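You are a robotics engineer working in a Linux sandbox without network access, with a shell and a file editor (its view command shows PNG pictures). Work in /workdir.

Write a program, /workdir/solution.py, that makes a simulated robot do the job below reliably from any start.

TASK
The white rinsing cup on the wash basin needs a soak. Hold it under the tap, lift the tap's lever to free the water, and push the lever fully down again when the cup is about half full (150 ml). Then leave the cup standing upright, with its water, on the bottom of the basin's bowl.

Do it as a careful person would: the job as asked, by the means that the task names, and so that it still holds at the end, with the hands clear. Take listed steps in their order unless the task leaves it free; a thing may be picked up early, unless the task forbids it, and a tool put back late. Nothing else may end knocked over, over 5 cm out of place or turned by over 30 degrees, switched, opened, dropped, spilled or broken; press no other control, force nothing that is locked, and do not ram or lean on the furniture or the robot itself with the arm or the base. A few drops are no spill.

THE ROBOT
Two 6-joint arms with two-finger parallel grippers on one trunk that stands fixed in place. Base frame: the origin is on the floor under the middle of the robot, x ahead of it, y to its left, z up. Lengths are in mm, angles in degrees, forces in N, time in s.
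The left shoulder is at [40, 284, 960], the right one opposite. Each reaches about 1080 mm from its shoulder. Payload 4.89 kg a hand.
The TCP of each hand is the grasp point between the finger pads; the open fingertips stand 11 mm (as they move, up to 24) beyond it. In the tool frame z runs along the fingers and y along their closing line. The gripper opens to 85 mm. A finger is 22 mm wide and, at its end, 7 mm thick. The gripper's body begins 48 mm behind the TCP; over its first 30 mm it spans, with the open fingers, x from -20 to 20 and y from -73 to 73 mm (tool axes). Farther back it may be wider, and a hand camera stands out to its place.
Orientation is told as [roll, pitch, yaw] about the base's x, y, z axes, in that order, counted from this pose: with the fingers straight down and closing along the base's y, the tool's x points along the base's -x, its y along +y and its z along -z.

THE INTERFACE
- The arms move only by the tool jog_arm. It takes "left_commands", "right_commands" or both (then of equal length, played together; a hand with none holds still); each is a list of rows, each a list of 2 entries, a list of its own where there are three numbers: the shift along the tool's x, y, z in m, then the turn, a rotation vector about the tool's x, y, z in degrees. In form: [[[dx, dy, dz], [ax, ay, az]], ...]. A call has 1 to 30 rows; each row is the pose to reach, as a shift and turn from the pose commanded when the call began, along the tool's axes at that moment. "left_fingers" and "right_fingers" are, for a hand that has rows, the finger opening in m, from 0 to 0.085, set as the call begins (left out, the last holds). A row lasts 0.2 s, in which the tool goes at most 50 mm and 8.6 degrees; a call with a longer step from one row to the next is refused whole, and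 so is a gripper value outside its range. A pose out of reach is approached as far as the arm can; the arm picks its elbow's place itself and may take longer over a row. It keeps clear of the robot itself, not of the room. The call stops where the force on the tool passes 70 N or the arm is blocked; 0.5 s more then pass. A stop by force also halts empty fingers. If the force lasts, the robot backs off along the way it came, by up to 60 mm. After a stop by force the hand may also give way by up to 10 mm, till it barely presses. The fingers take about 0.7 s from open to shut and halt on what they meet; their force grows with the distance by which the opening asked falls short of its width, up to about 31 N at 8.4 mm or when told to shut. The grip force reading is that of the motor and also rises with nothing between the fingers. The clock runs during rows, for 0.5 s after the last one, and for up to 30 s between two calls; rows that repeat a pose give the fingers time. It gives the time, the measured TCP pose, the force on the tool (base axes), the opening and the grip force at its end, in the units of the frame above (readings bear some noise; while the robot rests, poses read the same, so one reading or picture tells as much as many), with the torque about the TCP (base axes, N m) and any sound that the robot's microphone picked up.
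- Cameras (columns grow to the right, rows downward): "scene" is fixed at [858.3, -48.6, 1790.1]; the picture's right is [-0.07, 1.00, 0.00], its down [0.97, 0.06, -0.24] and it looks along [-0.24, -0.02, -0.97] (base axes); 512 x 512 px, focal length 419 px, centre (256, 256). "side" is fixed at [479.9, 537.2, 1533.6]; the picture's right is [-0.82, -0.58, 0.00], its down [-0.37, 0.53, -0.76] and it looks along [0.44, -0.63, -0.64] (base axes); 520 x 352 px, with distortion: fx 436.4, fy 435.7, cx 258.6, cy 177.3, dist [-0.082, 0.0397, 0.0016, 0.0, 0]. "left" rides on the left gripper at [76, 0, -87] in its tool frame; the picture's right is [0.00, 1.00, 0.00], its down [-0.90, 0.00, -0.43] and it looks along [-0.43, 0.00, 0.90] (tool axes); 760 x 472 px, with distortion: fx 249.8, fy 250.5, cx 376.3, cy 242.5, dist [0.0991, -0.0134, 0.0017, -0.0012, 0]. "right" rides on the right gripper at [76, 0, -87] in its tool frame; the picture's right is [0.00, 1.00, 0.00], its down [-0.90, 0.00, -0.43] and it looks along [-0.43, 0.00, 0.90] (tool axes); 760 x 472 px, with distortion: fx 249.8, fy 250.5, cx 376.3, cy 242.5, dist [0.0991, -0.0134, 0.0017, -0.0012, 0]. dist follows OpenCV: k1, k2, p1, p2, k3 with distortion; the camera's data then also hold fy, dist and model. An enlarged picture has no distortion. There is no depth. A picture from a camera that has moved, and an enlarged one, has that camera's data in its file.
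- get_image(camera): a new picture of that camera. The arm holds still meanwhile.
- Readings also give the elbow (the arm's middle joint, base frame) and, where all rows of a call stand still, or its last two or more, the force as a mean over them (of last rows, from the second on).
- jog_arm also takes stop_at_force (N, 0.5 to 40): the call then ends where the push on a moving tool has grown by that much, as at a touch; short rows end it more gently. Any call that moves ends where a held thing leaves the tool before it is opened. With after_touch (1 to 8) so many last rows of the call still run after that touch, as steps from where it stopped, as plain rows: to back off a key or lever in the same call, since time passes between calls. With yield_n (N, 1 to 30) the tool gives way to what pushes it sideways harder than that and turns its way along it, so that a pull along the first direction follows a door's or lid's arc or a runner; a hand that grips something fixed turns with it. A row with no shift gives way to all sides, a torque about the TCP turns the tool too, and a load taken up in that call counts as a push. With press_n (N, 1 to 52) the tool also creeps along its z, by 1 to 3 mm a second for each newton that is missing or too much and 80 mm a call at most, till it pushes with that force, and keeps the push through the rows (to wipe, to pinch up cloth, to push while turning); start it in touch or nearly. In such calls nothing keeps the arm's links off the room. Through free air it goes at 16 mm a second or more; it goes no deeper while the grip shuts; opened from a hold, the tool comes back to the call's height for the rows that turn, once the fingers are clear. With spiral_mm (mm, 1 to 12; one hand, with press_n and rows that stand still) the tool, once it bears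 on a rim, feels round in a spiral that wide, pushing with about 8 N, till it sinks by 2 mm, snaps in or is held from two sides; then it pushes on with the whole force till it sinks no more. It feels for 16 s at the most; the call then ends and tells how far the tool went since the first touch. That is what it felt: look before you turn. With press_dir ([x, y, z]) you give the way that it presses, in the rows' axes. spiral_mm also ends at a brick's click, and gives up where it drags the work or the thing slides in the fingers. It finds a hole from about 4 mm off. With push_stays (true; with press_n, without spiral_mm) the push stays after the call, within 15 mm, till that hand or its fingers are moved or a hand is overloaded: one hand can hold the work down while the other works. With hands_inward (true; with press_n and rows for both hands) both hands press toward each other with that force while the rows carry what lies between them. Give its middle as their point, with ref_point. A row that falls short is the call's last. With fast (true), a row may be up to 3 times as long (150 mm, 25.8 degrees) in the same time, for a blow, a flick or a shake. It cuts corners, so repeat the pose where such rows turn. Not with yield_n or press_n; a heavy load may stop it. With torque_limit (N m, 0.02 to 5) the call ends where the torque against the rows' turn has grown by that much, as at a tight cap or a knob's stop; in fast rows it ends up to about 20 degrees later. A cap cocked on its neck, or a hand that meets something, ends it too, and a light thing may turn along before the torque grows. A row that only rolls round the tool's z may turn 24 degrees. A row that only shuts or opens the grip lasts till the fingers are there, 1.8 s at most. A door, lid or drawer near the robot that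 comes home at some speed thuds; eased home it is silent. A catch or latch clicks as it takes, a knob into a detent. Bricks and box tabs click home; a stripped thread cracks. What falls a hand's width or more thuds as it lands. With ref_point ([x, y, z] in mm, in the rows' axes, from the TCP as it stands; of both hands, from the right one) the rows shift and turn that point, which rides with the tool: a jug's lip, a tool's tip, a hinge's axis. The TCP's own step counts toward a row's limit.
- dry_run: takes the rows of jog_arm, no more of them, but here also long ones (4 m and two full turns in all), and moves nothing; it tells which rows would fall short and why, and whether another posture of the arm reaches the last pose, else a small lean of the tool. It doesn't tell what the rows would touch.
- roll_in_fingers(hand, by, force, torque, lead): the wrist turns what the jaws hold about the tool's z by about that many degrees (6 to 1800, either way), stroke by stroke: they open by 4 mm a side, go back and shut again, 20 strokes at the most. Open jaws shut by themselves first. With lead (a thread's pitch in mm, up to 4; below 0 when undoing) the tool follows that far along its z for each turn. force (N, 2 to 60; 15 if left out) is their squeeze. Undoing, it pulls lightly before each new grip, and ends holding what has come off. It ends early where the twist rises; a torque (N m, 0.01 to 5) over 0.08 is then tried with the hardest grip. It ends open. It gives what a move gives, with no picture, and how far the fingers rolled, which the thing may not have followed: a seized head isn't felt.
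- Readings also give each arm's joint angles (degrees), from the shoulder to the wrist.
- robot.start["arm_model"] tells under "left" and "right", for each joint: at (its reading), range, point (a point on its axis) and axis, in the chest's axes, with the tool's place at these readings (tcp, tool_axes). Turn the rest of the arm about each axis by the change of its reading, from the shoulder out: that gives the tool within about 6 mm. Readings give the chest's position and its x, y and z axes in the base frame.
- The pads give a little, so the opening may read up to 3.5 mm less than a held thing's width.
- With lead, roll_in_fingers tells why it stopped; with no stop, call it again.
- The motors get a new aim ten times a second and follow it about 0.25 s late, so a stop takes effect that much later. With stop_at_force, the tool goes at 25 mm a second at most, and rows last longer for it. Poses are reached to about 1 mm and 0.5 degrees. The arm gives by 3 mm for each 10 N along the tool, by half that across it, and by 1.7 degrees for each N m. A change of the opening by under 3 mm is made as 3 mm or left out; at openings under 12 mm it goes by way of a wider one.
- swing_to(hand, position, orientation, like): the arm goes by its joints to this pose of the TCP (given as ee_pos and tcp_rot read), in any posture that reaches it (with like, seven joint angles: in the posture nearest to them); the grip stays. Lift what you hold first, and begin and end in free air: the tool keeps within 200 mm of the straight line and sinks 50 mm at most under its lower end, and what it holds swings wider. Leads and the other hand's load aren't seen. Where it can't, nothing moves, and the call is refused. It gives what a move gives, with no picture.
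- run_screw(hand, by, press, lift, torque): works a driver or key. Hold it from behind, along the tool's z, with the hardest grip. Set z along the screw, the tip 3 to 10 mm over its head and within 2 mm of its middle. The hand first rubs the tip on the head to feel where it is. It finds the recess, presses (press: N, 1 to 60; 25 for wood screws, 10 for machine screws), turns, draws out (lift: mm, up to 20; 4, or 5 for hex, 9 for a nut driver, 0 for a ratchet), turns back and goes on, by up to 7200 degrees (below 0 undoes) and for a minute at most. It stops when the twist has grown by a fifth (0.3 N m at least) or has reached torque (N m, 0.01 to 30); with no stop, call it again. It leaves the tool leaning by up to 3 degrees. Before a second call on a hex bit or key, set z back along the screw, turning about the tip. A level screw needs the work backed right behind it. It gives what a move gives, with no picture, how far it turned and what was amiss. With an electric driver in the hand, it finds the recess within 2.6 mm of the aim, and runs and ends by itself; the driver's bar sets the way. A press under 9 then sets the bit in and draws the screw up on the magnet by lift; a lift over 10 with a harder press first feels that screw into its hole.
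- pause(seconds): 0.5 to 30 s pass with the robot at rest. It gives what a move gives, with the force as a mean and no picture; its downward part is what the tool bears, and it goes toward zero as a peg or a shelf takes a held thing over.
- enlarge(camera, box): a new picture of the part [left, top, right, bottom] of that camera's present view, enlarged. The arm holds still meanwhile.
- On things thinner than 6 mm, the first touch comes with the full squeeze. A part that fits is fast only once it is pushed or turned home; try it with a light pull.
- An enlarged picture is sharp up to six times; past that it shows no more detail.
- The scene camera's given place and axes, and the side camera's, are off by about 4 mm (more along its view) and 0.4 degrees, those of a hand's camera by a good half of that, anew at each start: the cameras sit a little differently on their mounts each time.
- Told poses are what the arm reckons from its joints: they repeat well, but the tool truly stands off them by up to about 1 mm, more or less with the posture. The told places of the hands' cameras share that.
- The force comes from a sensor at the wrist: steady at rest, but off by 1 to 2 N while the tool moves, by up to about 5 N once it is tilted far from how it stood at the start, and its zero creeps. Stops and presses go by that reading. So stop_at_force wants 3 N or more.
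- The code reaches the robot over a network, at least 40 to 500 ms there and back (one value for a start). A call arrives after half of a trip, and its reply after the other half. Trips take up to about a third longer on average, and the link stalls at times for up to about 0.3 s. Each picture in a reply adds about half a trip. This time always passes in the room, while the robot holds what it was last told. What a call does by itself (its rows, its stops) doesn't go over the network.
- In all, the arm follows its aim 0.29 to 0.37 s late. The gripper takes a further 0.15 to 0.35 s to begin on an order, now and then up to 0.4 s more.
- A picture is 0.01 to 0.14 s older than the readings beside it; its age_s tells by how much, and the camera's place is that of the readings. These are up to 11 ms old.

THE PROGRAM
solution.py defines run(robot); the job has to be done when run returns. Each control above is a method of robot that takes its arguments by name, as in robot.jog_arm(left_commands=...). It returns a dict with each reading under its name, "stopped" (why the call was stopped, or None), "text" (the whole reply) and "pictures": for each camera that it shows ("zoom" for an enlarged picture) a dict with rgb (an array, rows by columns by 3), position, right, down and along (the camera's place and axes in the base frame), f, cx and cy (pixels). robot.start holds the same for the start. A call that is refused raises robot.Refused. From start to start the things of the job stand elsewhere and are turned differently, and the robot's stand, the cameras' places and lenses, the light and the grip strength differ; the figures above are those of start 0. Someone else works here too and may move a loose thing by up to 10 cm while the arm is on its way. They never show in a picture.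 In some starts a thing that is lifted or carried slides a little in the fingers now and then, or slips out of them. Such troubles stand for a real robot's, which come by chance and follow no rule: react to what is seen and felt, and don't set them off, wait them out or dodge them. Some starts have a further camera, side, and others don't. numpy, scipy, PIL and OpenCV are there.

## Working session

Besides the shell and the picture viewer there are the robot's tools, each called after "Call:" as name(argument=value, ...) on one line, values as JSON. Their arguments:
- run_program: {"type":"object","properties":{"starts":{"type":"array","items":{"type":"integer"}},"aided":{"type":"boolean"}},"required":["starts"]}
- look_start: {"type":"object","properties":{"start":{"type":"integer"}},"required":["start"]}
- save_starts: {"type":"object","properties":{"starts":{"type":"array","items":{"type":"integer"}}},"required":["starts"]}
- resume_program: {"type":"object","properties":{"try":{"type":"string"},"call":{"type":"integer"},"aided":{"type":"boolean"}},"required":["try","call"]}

Start 0 reads:
time: 0.0
left_ee_pos: [517.4, 216.1, 1165.7]
left_tcp_rot: [0.0, 0.0, -0.1]
left_contact_force: [0.0, 0.0, 0.0]
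left_wrist_torque: [0.0, 0.0, 0.0]
left_width: 85.2
left_grip_force: 0.1
left_joint angles: [8.5, -1.2, 0.0, 87.8, 86.7, 90.0, 8.5]
left_elbow: [50.0, 413.9, 1385.0]
right_ee_pos: [564.5, -226.4, 1151.8]
right_tcp_rot: [0.0, 0.1, 0.0]
right_contact_force: [0.0, 0.0, 0.0]
right_wrist_torque: [0.0, 0.0, 0.0]
right_width: 85.2
right_grip_force: 0.0
right_joint angles: [6.7, 4.3, 0.0, 84.2, 88.4, 90.0, 6.7]
right_elbow: [90.9, -409.1, 1384.1]
chest position: [0.1, 0.2, 960.1]
chest axes: [[1.0, -0.0002, 0.0], [0.0002, 1.0, 0.0], [0.0, 0.0, 1.0]]
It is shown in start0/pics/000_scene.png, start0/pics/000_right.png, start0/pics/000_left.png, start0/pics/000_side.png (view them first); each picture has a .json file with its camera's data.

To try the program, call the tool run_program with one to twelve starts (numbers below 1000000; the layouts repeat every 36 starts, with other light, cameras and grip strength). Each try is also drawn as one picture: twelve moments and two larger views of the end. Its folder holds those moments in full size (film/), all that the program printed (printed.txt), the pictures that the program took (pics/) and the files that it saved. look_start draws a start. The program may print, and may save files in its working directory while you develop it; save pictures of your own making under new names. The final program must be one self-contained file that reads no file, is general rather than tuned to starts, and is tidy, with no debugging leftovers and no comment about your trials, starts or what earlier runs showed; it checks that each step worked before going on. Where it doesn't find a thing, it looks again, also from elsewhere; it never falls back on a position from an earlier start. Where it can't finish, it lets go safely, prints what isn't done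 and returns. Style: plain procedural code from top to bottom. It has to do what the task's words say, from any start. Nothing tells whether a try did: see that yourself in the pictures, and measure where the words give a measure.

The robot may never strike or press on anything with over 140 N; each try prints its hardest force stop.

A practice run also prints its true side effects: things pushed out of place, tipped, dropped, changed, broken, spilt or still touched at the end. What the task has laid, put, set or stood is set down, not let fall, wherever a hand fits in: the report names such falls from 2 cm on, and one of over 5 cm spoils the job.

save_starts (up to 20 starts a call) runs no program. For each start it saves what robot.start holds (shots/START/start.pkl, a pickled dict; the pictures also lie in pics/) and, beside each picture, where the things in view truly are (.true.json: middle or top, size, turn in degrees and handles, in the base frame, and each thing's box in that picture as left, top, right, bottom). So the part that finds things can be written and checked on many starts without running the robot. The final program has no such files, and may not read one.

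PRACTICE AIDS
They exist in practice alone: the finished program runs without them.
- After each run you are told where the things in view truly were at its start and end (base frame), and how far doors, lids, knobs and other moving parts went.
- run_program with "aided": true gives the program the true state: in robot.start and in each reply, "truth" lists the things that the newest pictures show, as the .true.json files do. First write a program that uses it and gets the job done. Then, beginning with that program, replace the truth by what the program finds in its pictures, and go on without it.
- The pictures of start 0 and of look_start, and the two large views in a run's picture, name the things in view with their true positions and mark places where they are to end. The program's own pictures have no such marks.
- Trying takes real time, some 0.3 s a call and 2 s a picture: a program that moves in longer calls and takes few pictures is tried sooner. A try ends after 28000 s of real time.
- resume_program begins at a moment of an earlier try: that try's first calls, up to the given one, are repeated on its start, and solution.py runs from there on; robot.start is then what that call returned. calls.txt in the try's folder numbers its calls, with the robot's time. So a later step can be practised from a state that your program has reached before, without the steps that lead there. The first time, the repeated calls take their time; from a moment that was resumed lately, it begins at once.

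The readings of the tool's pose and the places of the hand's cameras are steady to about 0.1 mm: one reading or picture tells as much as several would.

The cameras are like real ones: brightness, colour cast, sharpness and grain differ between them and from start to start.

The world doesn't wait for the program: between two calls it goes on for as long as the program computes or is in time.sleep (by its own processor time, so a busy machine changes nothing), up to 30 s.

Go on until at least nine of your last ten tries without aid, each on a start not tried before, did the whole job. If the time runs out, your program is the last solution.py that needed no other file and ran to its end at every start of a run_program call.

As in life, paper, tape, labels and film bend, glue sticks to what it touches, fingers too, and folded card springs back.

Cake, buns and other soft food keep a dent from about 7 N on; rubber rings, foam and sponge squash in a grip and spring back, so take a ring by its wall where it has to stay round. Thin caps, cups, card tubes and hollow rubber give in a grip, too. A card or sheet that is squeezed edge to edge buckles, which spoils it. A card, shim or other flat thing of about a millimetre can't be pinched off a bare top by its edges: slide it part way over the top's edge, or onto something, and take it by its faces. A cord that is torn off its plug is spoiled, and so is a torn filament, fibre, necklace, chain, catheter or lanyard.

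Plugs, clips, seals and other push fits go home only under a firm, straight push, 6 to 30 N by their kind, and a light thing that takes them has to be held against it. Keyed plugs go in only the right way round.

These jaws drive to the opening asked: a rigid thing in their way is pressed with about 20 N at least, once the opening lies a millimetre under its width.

```bash
cd /workdir; ls -laR . | head -50; cat start0/pics/*.json; nproc; free -g; python3 --version; pip list 2>/dev/null
```

```text
.:
total 16
drwxr-xr-x  4 agent agent 4096 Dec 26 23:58 .
drwxr-xr-x 22 root  root  4096 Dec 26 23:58 ..
drwxr-xr-x  2 agent agent 4096 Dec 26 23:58 pics
drwxr-xr-x  3 agent agent 4096 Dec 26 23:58 start0

./pics:
total 8
drwxr-xr-x 2 agent agent 4096 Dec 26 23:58 .
drwxr-xr-x 4 agent agent 4096 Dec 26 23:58 ..

./start0:
total 12
drwxr-xr-x 3 agent agent 4096 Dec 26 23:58 .
drwxr-xr-x 4 agent agent 4096 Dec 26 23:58 ..
drwxr-xr-x 2 agent agent 4096 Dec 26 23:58 pics

./start0/pics:
total 1396
drwxr-xr-x 2 agent agent   4096 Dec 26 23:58 .
drwxr-xr-x 3 agent agent   4096 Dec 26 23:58 ..
-rw-r--r-- 1 agent agent    274 Jan  1  1970 000_left.json
-rw-r--r-- 1 agent agent 422396 Jan  1  1970 000_left.png
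-rw-r--r-- 1 agent agent    272 Jan  1  1970 000_right.json
-rw-r--r-- 1 agent agent 425371 Jan  1  1970 000_right.png
-rw-r--r-- 1 agent agent    195 Jan  1  1970 000_scene.json
-rw-r--r-- 1 agent agent 330390 Jan  1  1970 000_scene.png
-rw-r--r-- 1 agent agent    269 Jan  1  1970 000_side.json
-rw-r--r-- 1 agent agent 219881 Jan  1  1970 000_side.png
{"position": [441.9, 216.3, 1252.3], "right": [-0.0002, 1.0, -0.0005], "down": [0.9021, 0.0004, 0.4315], "along": [0.4315, -0.0005, -0.9021], "f": 249.8, "cx": 376.3, "cy": 242.5, "fy": 250.5, "dist": [0.0991, -0.0134, 0.0017, -0.0012, 0], "model": "radial", "age_s": 0.053}{"position": [489.5, -227.0, 1238.1], "right": [-0.0007, 1.0, -0.001], "down": [0.903, 0.0011, 0.4296], "along": [0.4296, -0.0006, -0.903], "f": 249.8, "cx": 376.3, "cy": 242.5, "fy": 250.5, "dist": [0.0991, -0.0134, 0.0017, -0.0012, 0], "model": "radial", "age_s": 0.048}{"position": [858.3, -48.6, 1790.1], "right": [-0.0662, 0.9978, 0.0], "down": [0.9676, 0.0642, -0.244], "along": [-0.2435, -0.0162, -0.9698], "f": 419.3, "cx": 256.0, "cy": 256.0, "age_s": 0.062}{"position": [479.9, 537.2, 1533.6], "right": [-0.8179, -0.5753, 0.0], "down": [-0.3706, 0.5269, -0.7648], "along": [0.44, -0.6256, -0.6442], "f": 436.4, "cx": 258.6, "cy": 177.3, "fy": 435.7, "dist": [-0.082, 0.0397, 0.0016, 0.0, 0], "model": "radial", "age_s": 0.079}2
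               total        used        free      shared  buff/cache   available
Mem:               3           0           3           0           0           3
Swap:              0           0           0
Python 3.13.15
```

View /workdir/start0/pics/000_scene.png

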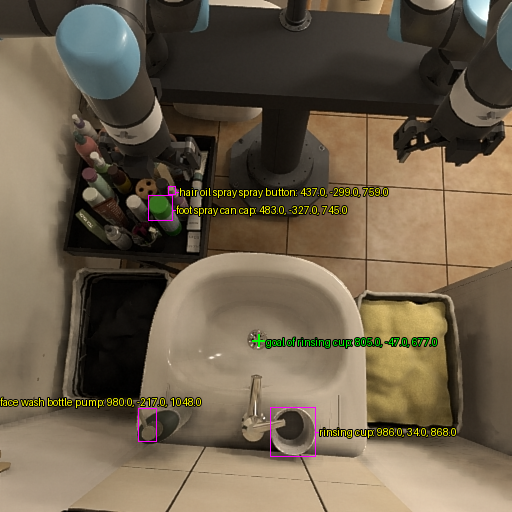

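View /workdir/start0/pics/000_right.png

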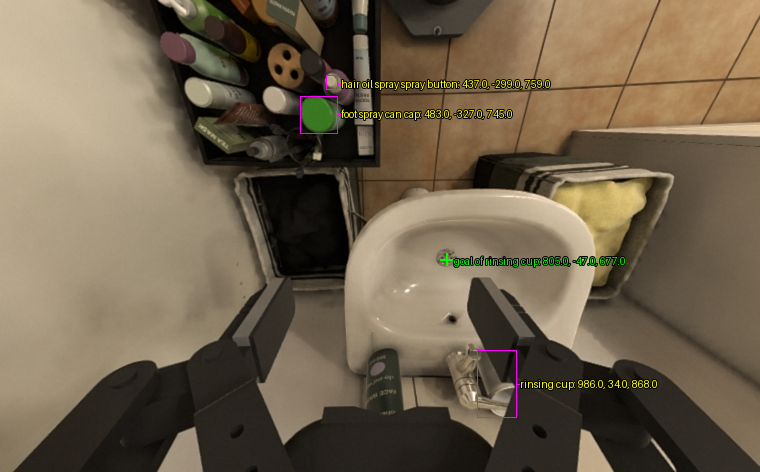

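View /workdir/start0/pics/000_left.png

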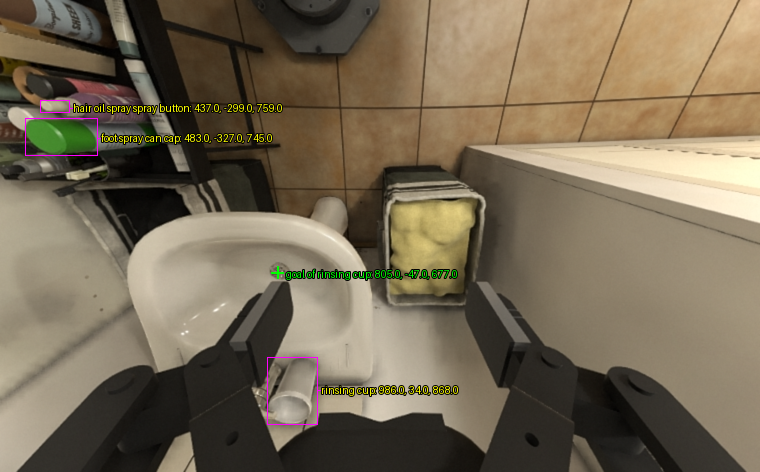

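View /workdir/start0/pics/000_side.png

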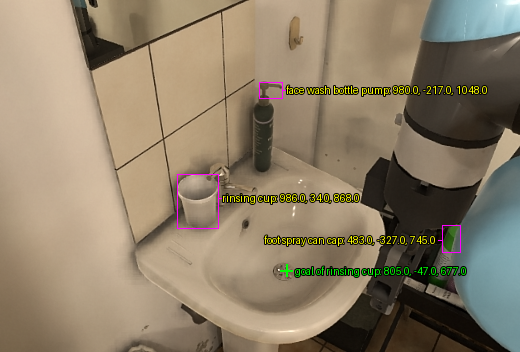

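Call:
save_starts(starts=[0,1,2,3,4,5,6,7,8,9,10,11,12,13,14,15,16,17,18,19])

```text
shots/0: start.pkl, pics/000_scene.true.json, pics/000_right.true.json, pics/000_left.true.json, pics/000_side.true.json
shots/1: start.pkl, pics/000_scene.true.json, pics/000_right.true.json, pics/000_left.true.json, pics/000_side.true.json
shots/2: start.pkl, pics/000_scene.true.json, pics/000_right.true.json, pics/000_left.true.json, pics/000_side.true.json
shots/3: start.pkl, pics/000_scene.true.json, pics/000_right.true.json, pics/000_left.true.json, pics/000_side.true.json
shots/4: start.pkl, pics/000_scene.true.json, pics/000_right.true.json, pics/000_left.true.json, pics/000_side.true.json
shots/5: start.pkl, pics/000_scene.true.json, pics/000_right.true.json, pics/000_left.true.json, pics/000_side.true.json
shots/6: start.pkl, pics/000_scene.true.json, pics/000_right.true.json, pics/000_left.true.json, pics/000_side.true.json
shots/7: start.pkl, pics/000_scene.true.json, pics/000_right.true.json, pics/000_left.true.json, pics/000_side.true.json
shots/8: start.pkl, pics/000_scene.true.json, pics/000_right.true.json, pics/000_left.true.json, pics/000_side.true.json
shots/9: start.pkl, pics/000_scene.true.json, pics/000_right.true.json, pics/000_left.true.json, pics/000_side.true.json
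shots/10: start.pkl, pics/000_scene.true.json, pics/000_right.true.json, pics/000_left.true.json, pics/000_side.true.json
shots/11: start.pkl, pics/000_scene.true.json, pics/000_right.true.json, pics/000_left.true.json, pics/000_side.true.json
shots/12: start.pkl, pics/000_scene.true.json, pics/000_right.true.json, pics/000_left.true.json, pics/000_side.true.json
shots/13: start.pkl, pics/000_scene.true.json, pics/000_right.true.json, pics/000_left.true.json, pics/000_side.true.json
shots/14: start.pkl, pics/000_scene.true.json, pics/000_right.true.json, pics/000_left.true.json, pics/000_side.true.json
shots/15: start.pkl, pics/000_scene.true.json, pics/000_right.true.json, pics/000_left.true.json, pics/000_side.true.json
shots/16: start.pkl, pics/000_scene.true.json, pics/000_right.true.json, pics/000_left.true.json, pics/000_side.true.json
shots/17: start.pkl, pics/000_scene.true.json, pics/000_right.true.json, pics/000_left.true.json, pics/000_side.true.json
shots/18: start.pkl, pics/000_scene.true.json, pics/000_right.true.json, pics/000_left.true.json, pics/000_side.true.json
shots/19: start.pkl, pics/000_scene.true.json, pics/000_right.true.json, pics/000_left.true.json, pics/000_side.true.json
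```

```bash
cd /workdir; ls shots/0 shots/0/pics; cat shots/0/pics/000_scene.true.json; echo; cat shots/0/pics/000_side.true.json; echo; python3 -c "
import pickle
s=pickle.load(open('shots/0/start.pkl','rb'))
for k,v in s.items():
    if k=='pictures':
        for c,p in v.items(): print(c,{a:(b if a!='rgb' else b.shape) for a,b in p.items()})
    else: print(k,repr(v))
"; python3 -c "import numpy,scipy,cv2,PIL;print(numpy.__version__,scipy.__version__,cv2.__version__,PIL.__version__)"; python3 -c "import matplotlib"; python3 -c "import sklearn"; python3 -c "import torch"; which gcc g++ cc
```

```text
shots/0:
pics
start.pkl

shots/0/pics:
000_left.json
000_left.png
000_left.true.json
000_right.json
000_right.png
000_right.true.json
000_scene.json
000_scene.png
000_scene.true.json
000_side.json
000_side.png
000_side.true.json
{"time_s": 0.0, "things": [{"name": "rinsing cup", "centre": [986.0, 34.0, 868.0], "size": [88.0, 86.0, 96.0], "yaw": 20.0, "tilt": 0, "foot_top_z": [819.0, 916.0], "box": [270, 407, 315, 456]}, {"name": "wash basin", "top": [805.0, -47.0, 677.0], "size": [220.0, 150.0], "yaw": -90.0}, {"name": "foot spray can cap", "centre": [483.0, -327.0, 745.0], "size": [52.0, 52.0, 52.0], "yaw": -70.0, "tilt": 0, "foot_top_z": [719.0, 771.0], "box": [148, 195, 172, 220]}, {"name": "hair oil spray spray button", "centre": [437.0, -299.0, 759.0], "handles": [[437.0, -299.0, 771.0]], "moves": "slides", "axis": [0.0, 0.0, -1.0], "now": -0.0, "shut_open": [0.0, 5.0], "box": [168, 186, 175, 194]}, {"name": "face wash bottle pump", "centre": [980.0, -217.0, 1048.0], "handles": [[985.0, -214.0, 1058.0]], "moves": "slides", "axis": [0.0, 0.0, -1.0], "now": -0.0, "shut_open": [0.0, 14.0], "box": [138, 408, 156, 441]}]}
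{"time_s": 0.0, "things": [{"name": "rinsing cup", "centre": [986.0, 34.0, 868.0], "size": [88.0, 86.0, 96.0], "yaw": 20.0, "tilt": 0, "foot_top_z": [819.0, 916.0], "box": [177, 174, 218, 228]}, {"name": "wash basin", "top": [805.0, -47.0, 677.0], "size": [220.0, 150.0], "yaw": -90.0}, {"name": "foot spray can cap", "centre": [483.0, -327.0, 745.0], "size": [52.0, 52.0, 52.0], "yaw": -70.0, "tilt": 0, "foot_top_z": [719.0, 771.0], "box": [442, 225, 460, 252]}, {"name": "hair oil spray spray button", "centre": [437.0, -299.0, 759.0], "handles": [[437.0, -299.0, 771.0]], "moves": "slides", "axis": [0.0, 0.0, -1.0], "now": -0.0, "shut_open": [0.0, 5.0]}, {"name": "face wash bottle pump", "centre": [980.0, -217.0, 1048.0], "handles": [[985.0, -214.0, 1058.0]], "moves": "slides", "axis": [0.0, 0.0, -1.0], "now": -0.0, "shut_open": [0.0, 14.0], "box": [259, 82, 282, 98]}]}
stopped None
text 'time: 0.0\nleft_ee_pos: [517.4, 216.1, 1165.7]\nleft_tcp_rot: [0.0, 0.0, -0.1]\nleft_contact_force: [0.0, 0.0, 0.0]\nleft_wrist_torque: [0.0, 0.0, 0.0]\nleft_width: 85.2\nleft_grip_force: 0.1\nleft_joint angles: [8.5, -1.2, 0.0, 87.8, 86.7, 90.0, 8.5]\nleft_elbow: [50.0, 413.9, 1385.0]\nright_ee_pos: [564.5, -226.4, 1151.8]\nright_tcp_rot: [0.0, 0.1, 0.0]\nright_contact_force: [0.0, 0.0, 0.0]\nright_wrist_torque: [0.0, 0.0, 0.0]\nright_width: 85.2\nright_grip_force: 0.0\nright_joint angles: [6.7, 4.3, 0.0, 84.2, 88.4, 90.0, 6.7]\nright_elbow: [90.9, -409.1, 1384.1]\nchest position: [0.1, 0.2, 960.1]\nchest axes: [[1.0, -0.0002, 0.0], [0.0002, 1.0, 0.0], [0.0, 0.0, 1.0]]'
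time 0.0
left_ee_pos [517.4, 216.1, 1165.7]
left_tcp_rot [0.0, 0.0, -0.1]
left_contact_force [0.0, 0.0, 0.0]
left_wrist_torque [0.0, 0.0, 0.0]
left_width 85.2
left_grip_force 0.1
left_joint angles [8.5, -1.2, 0.0, 87.8, 86.7, 90.0, 8.5]
left_elbow [50.0, 413.9, 1385.0]
right_ee_pos [564.5, -226.4, 1151.8]
right_tcp_rot [0.0, 0.1, 0.0]
right_contact_force [0.0, 0.0, 0.0]
right_wrist_torque [0.0, 0.0, 0.0]
right_width 85.2
right_grip_force 0.0
right_joint angles [6.7, 4.3, 0.0, 84.2, 88.4, 90.0, 6.7]
right_elbow [90.9, -409.1, 1384.1]
chest position [0.1, 0.2, 960.1]
chest axes [[1.0, -0.0002, 0.0], [0.0002, 1.0, 0.0], [0.0, 0.0, 1.0]]
scene {'position': array([ 858.3,  -48.6, 1790.1]), 'right': array([-0.0662,  0.9978,  0.    ]), 'down': array([ 0.9676,  0.0642, -0.244 ]), 'along': array([-0.2435, -0.0162, -0.9698]), 'f': 419.3, 'cx': 256.0, 'cy': 256.0, 'age_s': 0.062, 'rgb': (512, 512, 3)}
right {'position': array([ 489.5, -227. , 1238.1]), 'right': array([-7.e-04,  1.e+00, -1.e-03]), 'down': array([0.903 , 0.0011, 0.4296]), 'along': array([ 4.296e-01, -6.000e-04, -9.030e-01]), 'f': 249.8, 'cx': 376.3, 'cy': 242.5, 'fy': 250.5, 'dist': array([ 0.0991, -0.0134,  0.0017, -0.0012,  0.    ]), 'model': 'radial', 'age_s': 0.048, 'rgb': (472, 760, 3)}
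left {'position': array([ 441.9,  216.3, 1252.3]), 'right': array([-2.e-04,  1.e+00, -5.e-04]), 'down': array([9.021e-01, 4.000e-04, 4.315e-01]), 'along': array([ 4.315e-01, -5.000e-04, -9.021e-01]), 'f': 249.8, 'cx': 376.3, 'cy': 242.5, 'fy': 250.5, 'dist': array([ 0.0991, -0.0134,  0.0017, -0.0012,  0.    ]), 'model': 'radial', 'age_s': 0.053, 'rgb': (472, 760, 3)}
side {'position': array([ 479.9,  537.2, 1533.6]), 'right': array([-0.8179, -0.5753,  0.    ]), 'down': array([-0.3706,  0.5269, -0.7648]), 'along': array([ 0.44  , -0.6256, -0.6442]), 'f': 436.4, 'cx': 258.6, 'cy': 177.3, 'fy': 435.7, 'dist': array([-0.082 ,  0.0397,  0.0016,  0.    ,  0.    ]), 'model': 'radial', 'age_s': 0.079, 'rgb': (352, 520, 3)}
arm_model {'left': {'at': [8.53, -1.19, 0.0, 87.84, 86.68, 90.01, 8.48], 'range': [[-170.0, 170.0], [-95.0, 112.0], [0.0, 0.0], [2.0, 164.0], [-66.0, 273.0], [-170.0, 170.0], [-175.0, 175.0]], 'point': [[60.0, 420.0, 0.0], [39.5, 283.5, 0.0], [39.5, 283.5, 0.0], [50.2, 414.4, 424.9], [437.3, 356.3, 447.8], [418.4, 230.7, 447.8], [517.4, 215.9, 347.8]], 'axis': [[0.0, 0.0, -1.0], [0.1483, 0.9889, 0.0], [0.0, 0.0, 0.0], [0.1483, 0.9889, 0.0], [-0.1483, -0.9889, 0.0], [0.9889, -0.1483, 0.0004], [-0.0005, -0.0002, 1.0]], 'slides': [False, False, False, False, False, False, False], 'tcp': [517.4, 216.0, 205.8], 'tool_axes': [[-1.0, 0.0008, -0.0005], [0.0008, 1.0, 0.0002], [0.0005, 0.0002, -1.0]]}, 'right': {'at': [6.66, 4.32, 0.0, 84.19, 88.43, 89.99, 6.68], 'range': [[-170.0, 170.0], [-95.0, 112.0], [0.0, 0.0], [2.0, 164.0], [-66.0, 273.0], [-170.0, 170.0], [-175.0, 175.0]], 'point': [[60.0, -420.0, 0.0], [44.0, -282.9, 0.0], [44.0, -282.9, 0.0], [91.0, -409.3, 423.8], [480.2, -363.9, 434.0], [465.5, -237.7, 434.0], [564.6, -226.1, 333.8]], 'axis': [[0.0, 0.0, 1.0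], [-0.116, 0.9932, 0.0], [0.0, 0.0, 0.0], [-0.116, 0.9932, 0.0], [0.116, -0.9932, 0.0], [-0.9932, -0.116, 0.0014], [-0.0014, 0.0, -1.0]], 'slides': [False, False, False, False, False, False, False], 'tcp': [564.4, -226.1, 191.8], 'tool_axes': [[-1.0, 0.0003, 0.0014], [0.0003, 1.0, 0.0], [-0.0014, 0.0, -1.0]]}}
2.3.5 1.16.1 4.12.0 12.3.0Traceback (most recent call last):
  File "<string>", line 1, in <module>
    import matplotlib
ModuleNotFoundError: No module named 'matplotlib'
Traceback (most recent call last):
  File "<string>", line 1, in <module>
    import sklearn
ModuleNotFoundError: No module named 'sklearn'
Traceback (most recent call last):
  File "<string>", line 1, in <module>
    import torch
ModuleNotFoundError: No module named 'torch'
which: no gcc in (/usr/local/sbin:/usr/local/bin:/usr/sbin:/usr/bin:/sbin:/bin)
which: no g++ in (/usr/local/sbin:/usr/local/bin:/usr/sbin:/usr/bin:/sbin:/bin)
which: no cc in (/usr/local/sbin:/usr/local/bin:/usr/sbin:/usr/bin:/sbin:/bin)
```

Call:
save_starts(starts=[20,21,22,23,24,25])

```text
shots/20: start.pkl, pics/000_scene.true.json, pics/000_right.true.json, pics/000_left.true.json, pics/000_side.true.json
shots/21: start.pkl, pics/000_scene.true.json, pics/000_right.true.json, pics/000_left.true.json, pics/000_side.true.json
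shots/22: start.pkl, pics/000_scene.true.json, pics/000_right.true.json, pics/000_left.true.json, pics/000_side.true.json
shots/23: start.pkl, pics/000_scene.true.json, pics/000_right.true.json, pics/000_left.true.json, pics/000_side.true.json
shots/24: start.pkl, pics/000_scene.true.json, pics/000_right.true.json, pics/000_left.true.json, pics/000_side.true.json
shots/25: start.pkl, pics/000_scene.true.json, pics/000_right.true.json, pics/000_left.true.json, pics/000_side.true.json
```

```bash
cd /workdir; mkdir -p dev v; cat > dev/summ.py <<'E'
import pickle,json,glob,numpy as np,os
from PIL import Image,ImageDraw
ims=[];sides=[]
for i in range(26):
    s=pickle.load(open(f'shots/{i}/start.pkl','rb'))
    th={}
    for f in glob.glob(f'shots/{i}/pics/*.true.json'):
        for t in json.load(open(f))['things']: th[t['name']]=t
    c=th.get('rinsing cup');b=th.get('wash basin')
    print(i,list(s['pictures']),'cup',c['centre'],c['size'],c['yaw'],c['foot_top_z'],'basin',b['top'],b['size'],b['yaw'],[ (k,v.get('centre')) for k,v in th.items() if k not in('rinsing cup','wash basin')])
    print('    L',s['left_ee_pos'],s['left_tcp_rot'],'R',s['right_ee_pos'],s['right_tcp_rot'],'chest',s['chest position'],'scene',s['pictures']['scene']['position'],s['pictures']['scene']['f'],s['pictures']['scene']['rgb'].shape, s['pictures']['left']['f'],s['pictures']['left']['rgb'].shape)
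    im=Image.fromarray(s['pictures']['scene']['rgb']).resize((400,400));ImageDraw.Draw(im).text((5,5),str(i),fill=(255,255,0));ims.append(im)
    if 'side' in s['pictures']:
        im=Image.fromarray(s['pictures']['side']['rgb']).resize((520,352));ImageDraw.Draw(im).text((5,5),str(i),fill=(255,255,0));sides.append(im)
for k in range(0,26,12):
    M=Image.new('RGB',(1600,1200))
    for j,im in enumerate(ims[k:k+12]): M.paste(im,(j%4*400,j//4*400))
    M.save(f'v/scenes{k}.png')
M=Image.new('RGB',(1560,352*4))
for j,im in enumerate(sides[:12]): M.paste(im,(j%3*520,j//3*352))
M.save('v/sides.png')
E
python3 dev/summ.py
```

```text
0 ['scene', 'right', 'left', 'side'] cup [986.0, 34.0, 868.0] [88.0, 86.0, 96.0] 20.0 [819.0, 916.0] basin [805.0, -47.0, 677.0] [220.0, 150.0] -90.0 [('foot spray can cap', [483.0, -327.0, 745.0]), ('hair oil spray spray button', [437.0, -299.0, 759.0]), ('face wash bottle pump', [980.0, -217.0, 1048.0])]
    L [517.4, 216.1, 1165.7] [0.0, 0.0, -0.1] R [564.5, -226.4, 1151.8] [0.0, 0.1, 0.0] chest [0.1, 0.2, 960.1] scene [ 858.3  -48.6 1790.1] 419.3 (512, 512, 3) 249.8 (472, 760, 3)
1 ['scene', 'right', 'left', 'side'] cup [993.0, 129.0, 868.0] [88.0, 86.0, 96.0] -101.0 [820.0, 916.0] basin [805.0, 3.0, 677.0] [220.0, 150.0] -90.0 [('foot spray can cap', [483.0, -277.0, 745.0]), ('hair oil spray spray button', [437.0, -249.0, 759.0]), ('body spray can cap', [410.0, -284.0, 713.0]), ('face mist bottle spray button', [545.0, -412.0, 724.0]), ('talc spray can cap', [461.0, -359.0, 696.0]), ('toothbrush', [548.0, -354.0, 664.0]), ('face wash bottle pump', [980.0, -167.0, 1048.0]), ('sheen spray can cap', [300.0, -279.0, 735.0]), ('foot spray can', [483.0, -277.0, 649.0]), ('setting spray can cap', [456.0, -470.0, 719.0])]
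    L [512.2, 228.6, 1147.0] [0.0, -0.1, 0.0] R [560.4, -220.9, 1078.2] [0.0, 0.0, 0.0] chest [-0.1, -0.1, 959.8] scene [ 373.1  703.7 1219.7] 703.4 (512, 512, 3) 249.8 (472, 760, 3)
2 ['scene', 'right', 'left', 'side'] cup [979.0, 147.0, 867.0] [88.0, 86.0, 96.0] 30.0 [816.0, 918.0] basin [805.0, -47.0, 677.0] [220.0, 150.0] -90.0 [('foot spray can cap', [483.0, -327.0, 745.0]), ('face wash bottle pump', [980.0, -217.0, 1048.0]), ('hair oil spray spray button', [437.0, -299.0, 759.0]), ('face mist bottle spray button', [545.0, -462.0, 724.0]), ('face wash bottle', [986.0, -214.0, 920.0]), ('toothbrush', [516.0, -396.0, 664.0]), ('talc spray can cap', [461.0, -409.0, 696.0]), ('body spray can cap', [410.0, -334.0, 713.0]), ('setting spray can cap', [456.0, -520.0, 719.0])]
    L [614.2, 276.8, 1099.7] [0.0, 0.1, 0.0] R [629.2, -324.8, 1080.5] [0.0, 0.0, 0.0] chest [-0.0, -0.1, 960.0] scene [ 230.   519.5 1225.9] 582.0 (512, 512, 3) 249.8 (472, 760, 3)
3 ['scene', 'right', 'left', 'side'] cup [984.0, -71.0, 868.0] [88.0, 86.0, 96.0] -90.0 [820.0, 916.0] basin [805.0, -147.0, 677.0] [220.0, 150.0] -90.0 [('hair oil spray spray button', [438.0, -399.0, 759.0]), ('foot spray can cap', [483.0, -427.0, 745.0])]
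    L [544.6, 134.8, 1111.1] [0.0, 0.0, 0.1] R [489.8, -272.6, 1165.0] [0.1, 0.0, 0.0] chest [0.0, 0.2, 960.0] scene [ 173.2 -597.4 1272.4] 702.9 (512, 512, 3) 249.8 (472, 760, 3)
4 ['scene', 'right', 'left', 'side'] cup [998.0, 167.0, 868.0] [88.0, 86.0, 96.0] -86.0 [820.0, 916.0] basin [805.0, 3.0, 677.0] [220.0, 150.0] -90.0 [('hair oil spray spray button', [437.0, -249.0, 759.0]), ('foot spray can cap', [483.0, -277.0, 745.0]), ('body spray can cap', [410.0, -284.0, 713.0]), ('sheen spray can cap', [300.0, -279.0, 735.0]), ('face mist bottle spray button', [545.0, -412.0, 724.0])]
    L [505.8, 241.4, 1141.5] [0.0, -0.1, 0.0] R [514.3, -222.5, 1128.0] [0.1, -0.1, 0.0] chest [0.1, -0.0, 959.9] scene [ 305.2  667.7 1229.2] 688.9 (512, 512, 3) 249.8 (472, 760, 3)
5 ['scene', 'right', 'left', 'side'] cup [958.0, 164.0, 867.0] [88.0, 86.0, 96.0] 85.0 [816.0, 918.0] basin [805.0, 3.0, 677.0] [220.0, 150.0] -90.0 [('face wash bottle pump', [980.0, -167.0, 1048.0]), ('foot spray can cap', [483.0, -277.0, 745.0]), ('hair oil spray spray button', [437.0, -249.0, 759.0]), ('face mist bottle spray button', [545.0, -412.0, 724.0]), ('face wash bottle', [986.0, -164.0, 920.0])]
    L [617.8, 292.8, 1092.5] [0.0, 0.0, 0.0] R [609.6, -255.9, 1133.2] [0.0, 0.0, 0.0] chest [0.1, -0.1, 960.0] scene [ 348.4  662.1 1229.1] 643.7 (512, 512, 3) 249.8 (472, 760, 3)
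6 ['scene', 'right', 'left', 'side'] cup [977.0, 74.0, 868.0] [88.0, 86.0, 96.0] -74.0 [816.0, 919.0] basin [805.0, -97.0, 677.0] [220.0, 150.0] -90.0 [('hair oil spray spray button', [438.0, -349.0, 759.0]), ('foot spray can cap', [483.0, -377.0, 745.0]), ('body spray can cap', [410.0, -384.0, 713.0]), ('sheen spray can cap', [301.0, -379.0, 735.0]), ('talc spray can cap', [461.0, -459.0, 696.0]), ('face mist bottle spray button', [545.0, -512.0, 724.0]), ('toothbrush', [514.0, -414.0, 664.0])]
    L [546.0, 248.7, 1171.5] [0.0, 0.0, 0.0] R [516.8, -305.2, 1105.0] [0.0, 0.0, 0.0] chest [-0.0, 0.0, 960.0] scene [ 393.   709.8 1224.7] 703.4 (512, 512, 3) 249.8 (472, 760, 3)
7 ['scene', 'right', 'left', 'side'] cup [999.0, 52.0, 868.0] [88.0, 86.0, 96.0] -156.0 [819.0, 916.0] basin [805.0, -47.0, 677.0] [220.0, 150.0] -90.0 [('face wash bottle pump', [980.0, -217.0, 1048.0]), ('foot spray can cap', [483.0, -327.0, 745.0]), ('hair oil spray spray button', [437.0, -299.0, 759.0]), ('face wash bottle', [986.0, -214.0, 920.0]), ('face mist bottle spray button', [545.0, -462.0, 724.0])]
    L [616.1, 205.5, 1093.1] [0.0, 0.0, -0.1] R [635.6, -266.1, 1106.1] [0.0, 0.0, 0.0] chest [-0.0, 0.1, 960.1] scene [ 392.8 -106.1 1992.5] 703.4 (512, 512, 3) 249.8 (472, 760, 3)
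8 ['scene', 'right', 'left', 'side'] cup [1000.0, 75.0, 868.0] [88.0, 86.0, 96.0] 8.0 [820.0, 916.0] basin [805.0, -47.0, 677.0] [220.0, 150.0] -90.0 [('hair oil spray spray button', [437.0, -299.0, 759.0]), ('foot spray can cap', [483.0, -327.0, 745.0]), ('body spray can cap', [410.0, -334.0, 713.0])]
    L [527.2, 189.8, 1094.8] [0.0, 0.0, 0.0] R [517.5, -215.1, 1138.1] [0.0, 0.0, -0.1] chest [-0.0, 0.0, 960.2] scene [ 735.5 -328.4 1709.6] 536.1 (512, 512, 3) 249.8 (472, 760, 3)
9 ['scene', 'right', 'left', 'side'] cup [995.0, 77.0, 868.0] [88.0, 86.0, 96.0] 96.0 [820.0, 916.0] basin [805.0, -97.0, 677.0] [220.0, 150.0] -90.0 [('foot spray can cap', [483.0, -377.0, 745.0]), ('hair oil spray spray button', [437.0, -349.0, 759.0]), ('face wash bottle pump', [980.0, -267.0, 1048.0]), ('face wash bottle', [986.0, -264.0, 920.0]), ('face mist bottle spray button', [545.0, -512.0, 724.0]), ('body spray can cap', [410.0, -384.0, 713.0]), ('toothbrush', [516.0, -446.0, 664.0]), ('talc spray can cap', [461.0, -459.0, 696.0])]
    L [516.6, 219.9, 1158.6] [0.1, 0.1, 0.0] R [610.4, -297.0, 1081.1] [0.0, 0.0, 0.0] chest [-0.0, 0.1, 960.0] scene [ 311.4  620.5 1284.6] 689.3 (512, 512, 3) 249.8 (472, 760, 3)
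10 ['scene', 'right', 'left', 'side'] cup [992.0, 61.0, 868.0] [88.0, 86.0, 96.0] -110.0 [820.0, 916.0] basin [805.0, -47.0, 677.0] [220.0, 150.0] -90.0 [('face wash bottle pump', [980.0, -217.0, 1048.0]), ('foot spray can cap', [483.0, -327.0, 745.0]), ('face wash bottle', [986.0, -214.0, 920.0]), ('hair oil spray spray button', [437.0, -299.0, 759.0]), ('face mist bottle spray button', [545.0, -462.0, 724.0]), ('toothbrush', [548.0, -404.0, 664.0]), ('talc spray can cap', [461.0, -409.0, 696.0])]
    L [584.0, 248.6, 1171.5] [0.0, -0.1, 0.0] R [656.8, -327.7, 1097.2] [0.1, 0.0, -0.1] chest [0.0, -0.0, 960.0] scene [ 358.5  649.3 1260.7] 703.4 (512, 512, 3) 249.8 (472, 760, 3)
11 ['scene', 'right', 'left', 'side'] cup [980.0, 63.0, 868.0] [88.0, 86.0, 96.0] 32.0 [819.0, 916.0] basin [805.0, -47.0, 677.0] [220.0, 150.0] -90.0 [('hair oil spray spray button', [437.0, -299.0, 759.0]), ('foot spray can cap', [483.0, -327.0, 745.0])]
    L [534.7, 166.9, 1106.9] [-0.1, 0.0, 0.0] R [505.8, -241.4, 1168.8] [0.0, 0.0, 0.0] chest [-0.1, 0.1, 960.0] scene [ 842.4  298.1 1720.2] 540.2 (512, 512, 3) 249.8 (472, 760, 3)
12 ['scene', 'right', 'left', 'side'] cup [975.0, 81.0, 868.0] [88.0, 86.0, 96.0] -168.0 [819.0, 916.0] basin [805.0, -47.0, 677.0] [220.0, 150.0] -90.0 [('face wash bottle pump', [980.0, -217.0, 1048.0]), ('hair oil spray spray button', [437.0, -299.0, 759.0]), ('foot spray can cap', [483.0, -327.0, 745.0])]
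    L [490.7, 271.6, 1090.9] [0.0, 0.0, 0.0] R [580.9, -179.7, 1143.5] [0.0, -0.1, 0.1] chest [-0.1, 0.1, 960.0] scene [ 322.4  694.4 1221.9] 703.4 (512, 512, 3) 249.8 (472, 760, 3)
13 ['scene', 'right', 'left', 'side'] cup [977.0, 30.0, 868.0] [88.0, 86.0, 96.0] 89.0 [820.0, 916.0] basin [805.0, -97.0, 677.0] [220.0, 150.0] -90.0 [('face wash bottle pump', [980.0, -267.0, 1048.0]), ('foot spray can cap', [483.0, -377.0, 745.0]), ('face wash bottle', [986.0, -264.0, 920.0]), ('hair oil spray spray button', [437.0, -349.0, 759.0]), ('face mist bottle spray button', [545.0, -512.0, 724.0]), ('toothbrush', [545.0, -402.0, 664.0])]
    L [577.1, 159.8, 1109.1] [0.0, 0.0, -0.1] R [662.8, -381.4, 1102.0] [-0.1, 0.0, -0.1] chest [0.1, -0.0, 959.9] scene [ 338.8  538.3 1203.4] 703.4 (512, 512, 3) 249.8 (472, 760, 3)
14 ['scene', 'right', 'left', 'side'] cup [982.0, 133.0, 867.0] [88.0, 86.0, 96.0] -90.0 [816.0, 919.0] basin [805.0, -47.0, 677.0] [220.0, 150.0] -90.0 [('hair oil spray spray button', [437.0, -299.0, 759.0]), ('foot spray can cap', [483.0, -327.0, 745.0]), ('body spray can cap', [410.0, -334.0, 713.0]), ('sheen spray can cap', [300.0, -329.0, 735.0]), ('talc spray can cap', [461.0, -409.0, 696.0]), ('face mist bottle spray button', [545.0, -462.0, 724.0]), ('toothbrush', [514.0, -364.0, 664.0])]
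    L [558.4, 215.6, 1166.2] [0.0, 0.0, 0.0] R [516.7, -216.7, 1089.5] [0.0, 0.0, 0.0] chest [0.1, 0.1, 960.1] scene [ 891.3  407.4 2034.3] 703.4 (512, 512, 3) 249.8 (472, 760, 3)
15 ['scene', 'right', 'left', 'side'] cup [974.0, 192.0, 867.0] [88.0, 86.0, 96.0] 115.0 [816.0, 918.0] basin [805.0, 3.0, 677.0] [220.0, 150.0] -90.0 [('hair oil spray spray button', [438.0, -249.0, 759.0]), ('foot spray can cap', [483.0, -277.0, 745.0]), ('body spray can cap', [410.0, -284.0, 713.0]), ('sheen spray can cap', [301.0, -279.0, 735.0]), ('talc spray can cap', [461.0, -359.0, 696.0]), ('toothbrush', [516.0, -346.0, 664.0]), ('face mist bottle spray button', [545.0, -412.0, 724.0]), ('face wash bottle pump', [980.0, -167.0, 1048.0])]
    L [513.5, 224.2, 1148.6] [0.0, 0.0, 0.0] R [536.0, -166.0, 1080.3] [0.0, 0.1, 0.0] chest [-0.1, -0.1, 959.8] scene [ 617.5  158.3 1740.6] 489.0 (512, 512, 3) 249.8 (472, 760, 3)
16 ['scene', 'right', 'left', 'side'] cup [678.0, -706.0, 868.0] [88.0, 86.0, 96.0] -82.0 [819.0, 916.0] basin [501.0, -638.0, 677.0] [220.0, 150.0] -135.0 []
    L [329.3, 304.9, 956.5] [-1.3, 0.2, 0.0] R [329.1, -267.0, 968.8] [-1.3, 0.3, -0.1] chest [2.4, 19.4, 959.9] scene [ 505.5 -194.4 1981.1] 442.4 (512, 512, 3) 249.8 (472, 760, 3)
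17 ['scene', 'right', 'left', 'side'] cup [1000.0, 132.0, 868.0] [88.0, 86.0, 96.0] -10.0 [820.0, 916.0] basin [805.0, 3.0, 677.0] [220.0, 150.0] -90.0 [('hair oil spray spray button', [437.0, -249.0, 759.0]), ('foot spray can cap', [483.0, -277.0, 745.0])]
    L [510.0, 232.9, 1134.0] [0.0, 0.0, 0.0] R [510.3, -231.9, 1156.1] [0.0, 0.0, 0.0] chest [0.0, 0.0, 960.2] scene [ 103.2  895.9 1409.6] 703.4 (512, 512, 3) 249.8 (472, 760, 3)
18 ['scene', 'right', 'left', 'side'] cup [984.0, 86.0, 868.0] [88.0, 86.0, 96.0] -33.0 [819.0, 916.0] basin [805.0, -47.0, 677.0] [220.0, 150.0] -90.0 [('hair oil spray spray button', [437.0, -299.0, 759.0]), ('foot spray can cap', [483.0, -327.0, 745.0]), ('body spray can cap', [410.0, -334.0, 713.0]), ('sheen spray can cap', [300.0, -329.0, 735.0])]
    L [629.4, 256.5, 1125.6] [0.0, -0.1, 0.0] R [521.1, -205.6, 1102.5] [0.0, 0.0, 0.0] chest [0.1, -0.1, 960.1] scene [ 724.8 -164.8 1743.7] 703.4 (512, 512, 3) 249.8 (472, 760, 3)
19 ['scene', 'right', 'left', 'side'] cup [981.0, 195.0, 867.0] [88.0, 86.0, 96.0] -133.0 [817.0, 918.0] basin [805.0, 3.0, 677.0] [220.0, 150.0] -90.0 [('hair oil spray spray button', [437.0, -249.0, 759.0]), ('foot spray can cap', [483.0, -277.0, 745.0]), ('body spray can cap', [410.0, -284.0, 713.0]), ('sheen spray can cap', [300.0, -279.0, 735.0]), ('talc spray can cap', [461.0, -359.0, 696.0]), ('face mist bottle spray button', [545.0, -412.0, 724.0]), ('toothbrush', [548.0, -354.0, 664.0]), ('foot spray can', [483.0, -277.0, 649.0]), ('hair oil spray', [437.0, -249.0, 656.0])]
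    L [582.1, 299.4, 1135.8] [0.0, 0.0, 0.0] R [522.2, -204.0, 1084.6] [0.0, 0.0, -0.1] chest [0.0, -0.1, 959.8] scene [ 863.1 -167.7 1740.9] 640.9 (512, 512, 3) 249.8 (472, 760, 3)
20 ['scene', 'right', 'left', 'side'] cup [1000.0, 133.0, 868.0] [88.0, 86.0, 96.0] 84.0 [820.0, 916.0] basin [805.0, -47.0, 677.0] [220.0, 150.0] -90.0 [('face wash bottle pump', [980.0, -217.0, 1048.0]), ('foot spray can cap', [483.0, -327.0, 745.0]), ('hair oil spray spray button', [437.0, -299.0, 759.0]), ('face wash bottle', [986.0, -214.0, 920.0])]
    L [490.8, 271.6, 1068.7] [-0.1, 0.0, -0.1] R [604.0, -255.5, 1138.3] [0.0, 0.0, 0.0] chest [0.1, 0.1, 960.3] scene [ 815.7  -40.1 1783.5] 488.7 (512, 512, 3) 249.8 (472, 760, 3)
21 ['scene', 'right', 'left', 'side'] cup [995.0, 116.0, 868.0] [88.0, 86.0, 96.0] 22.0 [820.0, 916.0] basin [805.0, -47.0, 677.0] [220.0, 150.0] -90.0 [('hair oil spray spray button', [437.0, -299.0, 759.0]), ('foot spray can cap', [483.0, -327.0, 745.0]), ('body spray can cap', [410.0, -334.0, 713.0]), ('sheen spray can cap', [300.0, -329.0, 735.0]), ('talc spray can cap', [461.0, -409.0, 696.0]), ('face mist bottle spray button', [545.0, -462.0, 724.0]), ('toothbrush', [548.0, -404.0, 664.0]), ('hair oil spray', [437.0, -299.0, 656.0]), ('foot spray can', [483.0, -327.0, 649.0])]
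    L [548.6, 241.7, 1066.3] [-0.2, 0.1, 0.1] R [505.8, -241.3, 1083.4] [0.0, -0.1, 0.0] chest [0.1, -0.0, 959.9] scene [ 328.   626.5 1272.5] 699.7 (512, 512, 3) 249.8 (472, 760, 3)
22 ['scene', 'right', 'left', 'side'] cup [997.0, 74.0, 868.0] [88.0, 86.0, 96.0] -56.0 [820.0, 916.0] basin [805.0, -47.0, 677.0] [220.0, 150.0] -90.0 [('hair oil spray spray button', [437.0, -299.0, 759.0]), ('foot spray can cap', [483.0, -327.0, 745.0]), ('body spray can cap', [410.0, -334.0, 713.0]), ('sheen spray can cap', [300.0, -329.0, 735.0])]
    L [592.8, 250.4, 1100.4] [0.0, 0.0, 0.0] R [523.3, -200.9, 1108.4] [0.1, -0.1, 0.0] chest [0.0, 0.1, 960.0] scene [ 614.3  -52.4 1748.7] 616.4 (512, 512, 3) 249.8 (472, 760, 3)
23 ['scene', 'right', 'left', 'side'] cup [990.0, 36.0, 868.0] [88.0, 86.0, 96.0] -110.0 [820.0, 916.0] basin [805.0, -47.0, 677.0] [220.0, 150.0] -90.0 [('face wash bottle pump', [980.0, -217.0, 1048.0]), ('foot spray can cap', [483.0, -327.0, 745.0]), ('hair oil spray spray button', [437.0, -299.0, 759.0])]
    L [514.4, 223.1, 1153.7] [0.0, 0.0, 0.0] R [590.6, -213.2, 1155.1] [0.0, 0.0, 0.0] chest [0.1, -0.1, 959.9] scene [ 220.9  574.6 1246.8] 703.4 (512, 512, 3) 249.8 (472, 760, 3)
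24 ['scene', 'right', 'left', 'side'] cup [982.0, 62.0, 868.0] [88.0, 86.0, 96.0] 10.0 [819.0, 916.0] basin [805.0, -47.0, 677.0] [220.0, 150.0] -90.0 [('face wash bottle pump', [980.0, -217.0, 1048.0]), ('foot spray can cap', [483.0, -327.0, 745.0]), ('hair oil spray spray button', [437.0, -299.0, 759.0]), ('face wash bottle', [986.0, -214.0, 920.0]), ('face mist bottle spray button', [545.0, -462.0, 724.0]), ('body spray can cap', [410.0, -334.0, 713.0]), ('toothbrush', [514.0, -364.0, 664.0]), ('basin tap lever', [985.0, -34.0, 914.0]), ('talc spray can cap', [461.0, -409.0, 696.0])]
    L [574.2, 285.2, 1133.7] [-0.1, 0.0, 0.0] R [626.3, -240.7, 1083.9] [0.1, 0.1, -0.1] chest [0.1, 0.2, 959.9] scene [ 333.2  674.  1216.8] 703.4 (512, 512, 3) 249.8 (472, 760, 3)
25 ['scene', 'right', 'left', 'side'] cup [980.0, 156.0, 867.0] [88.0, 86.0, 96.0] -90.0 [814.0, 920.0] basin [805.0, -47.0, 677.0] [220.0, 150.0] -90.0 [('face wash bottle pump', [980.0, -217.0, 1048.0]), ('foot spray can cap', [483.0, -327.0, 745.0]), ('hair oil spray spray button', [437.0, -299.0, 759.0]), ('face wash bottle', [986.0, -214.0, 920.0])]
    L [622.2, 261.8, 1071.4] [0.0, 0.0, 0.0] R [605.5, -249.8, 1122.7] [0.0, 0.0, 0.0] chest [-0.1, -0.1, 960.0] scene [ 275.7  563.6 1237.3] 588.2 (512, 512, 3) 249.8 (472, 760, 3)
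```

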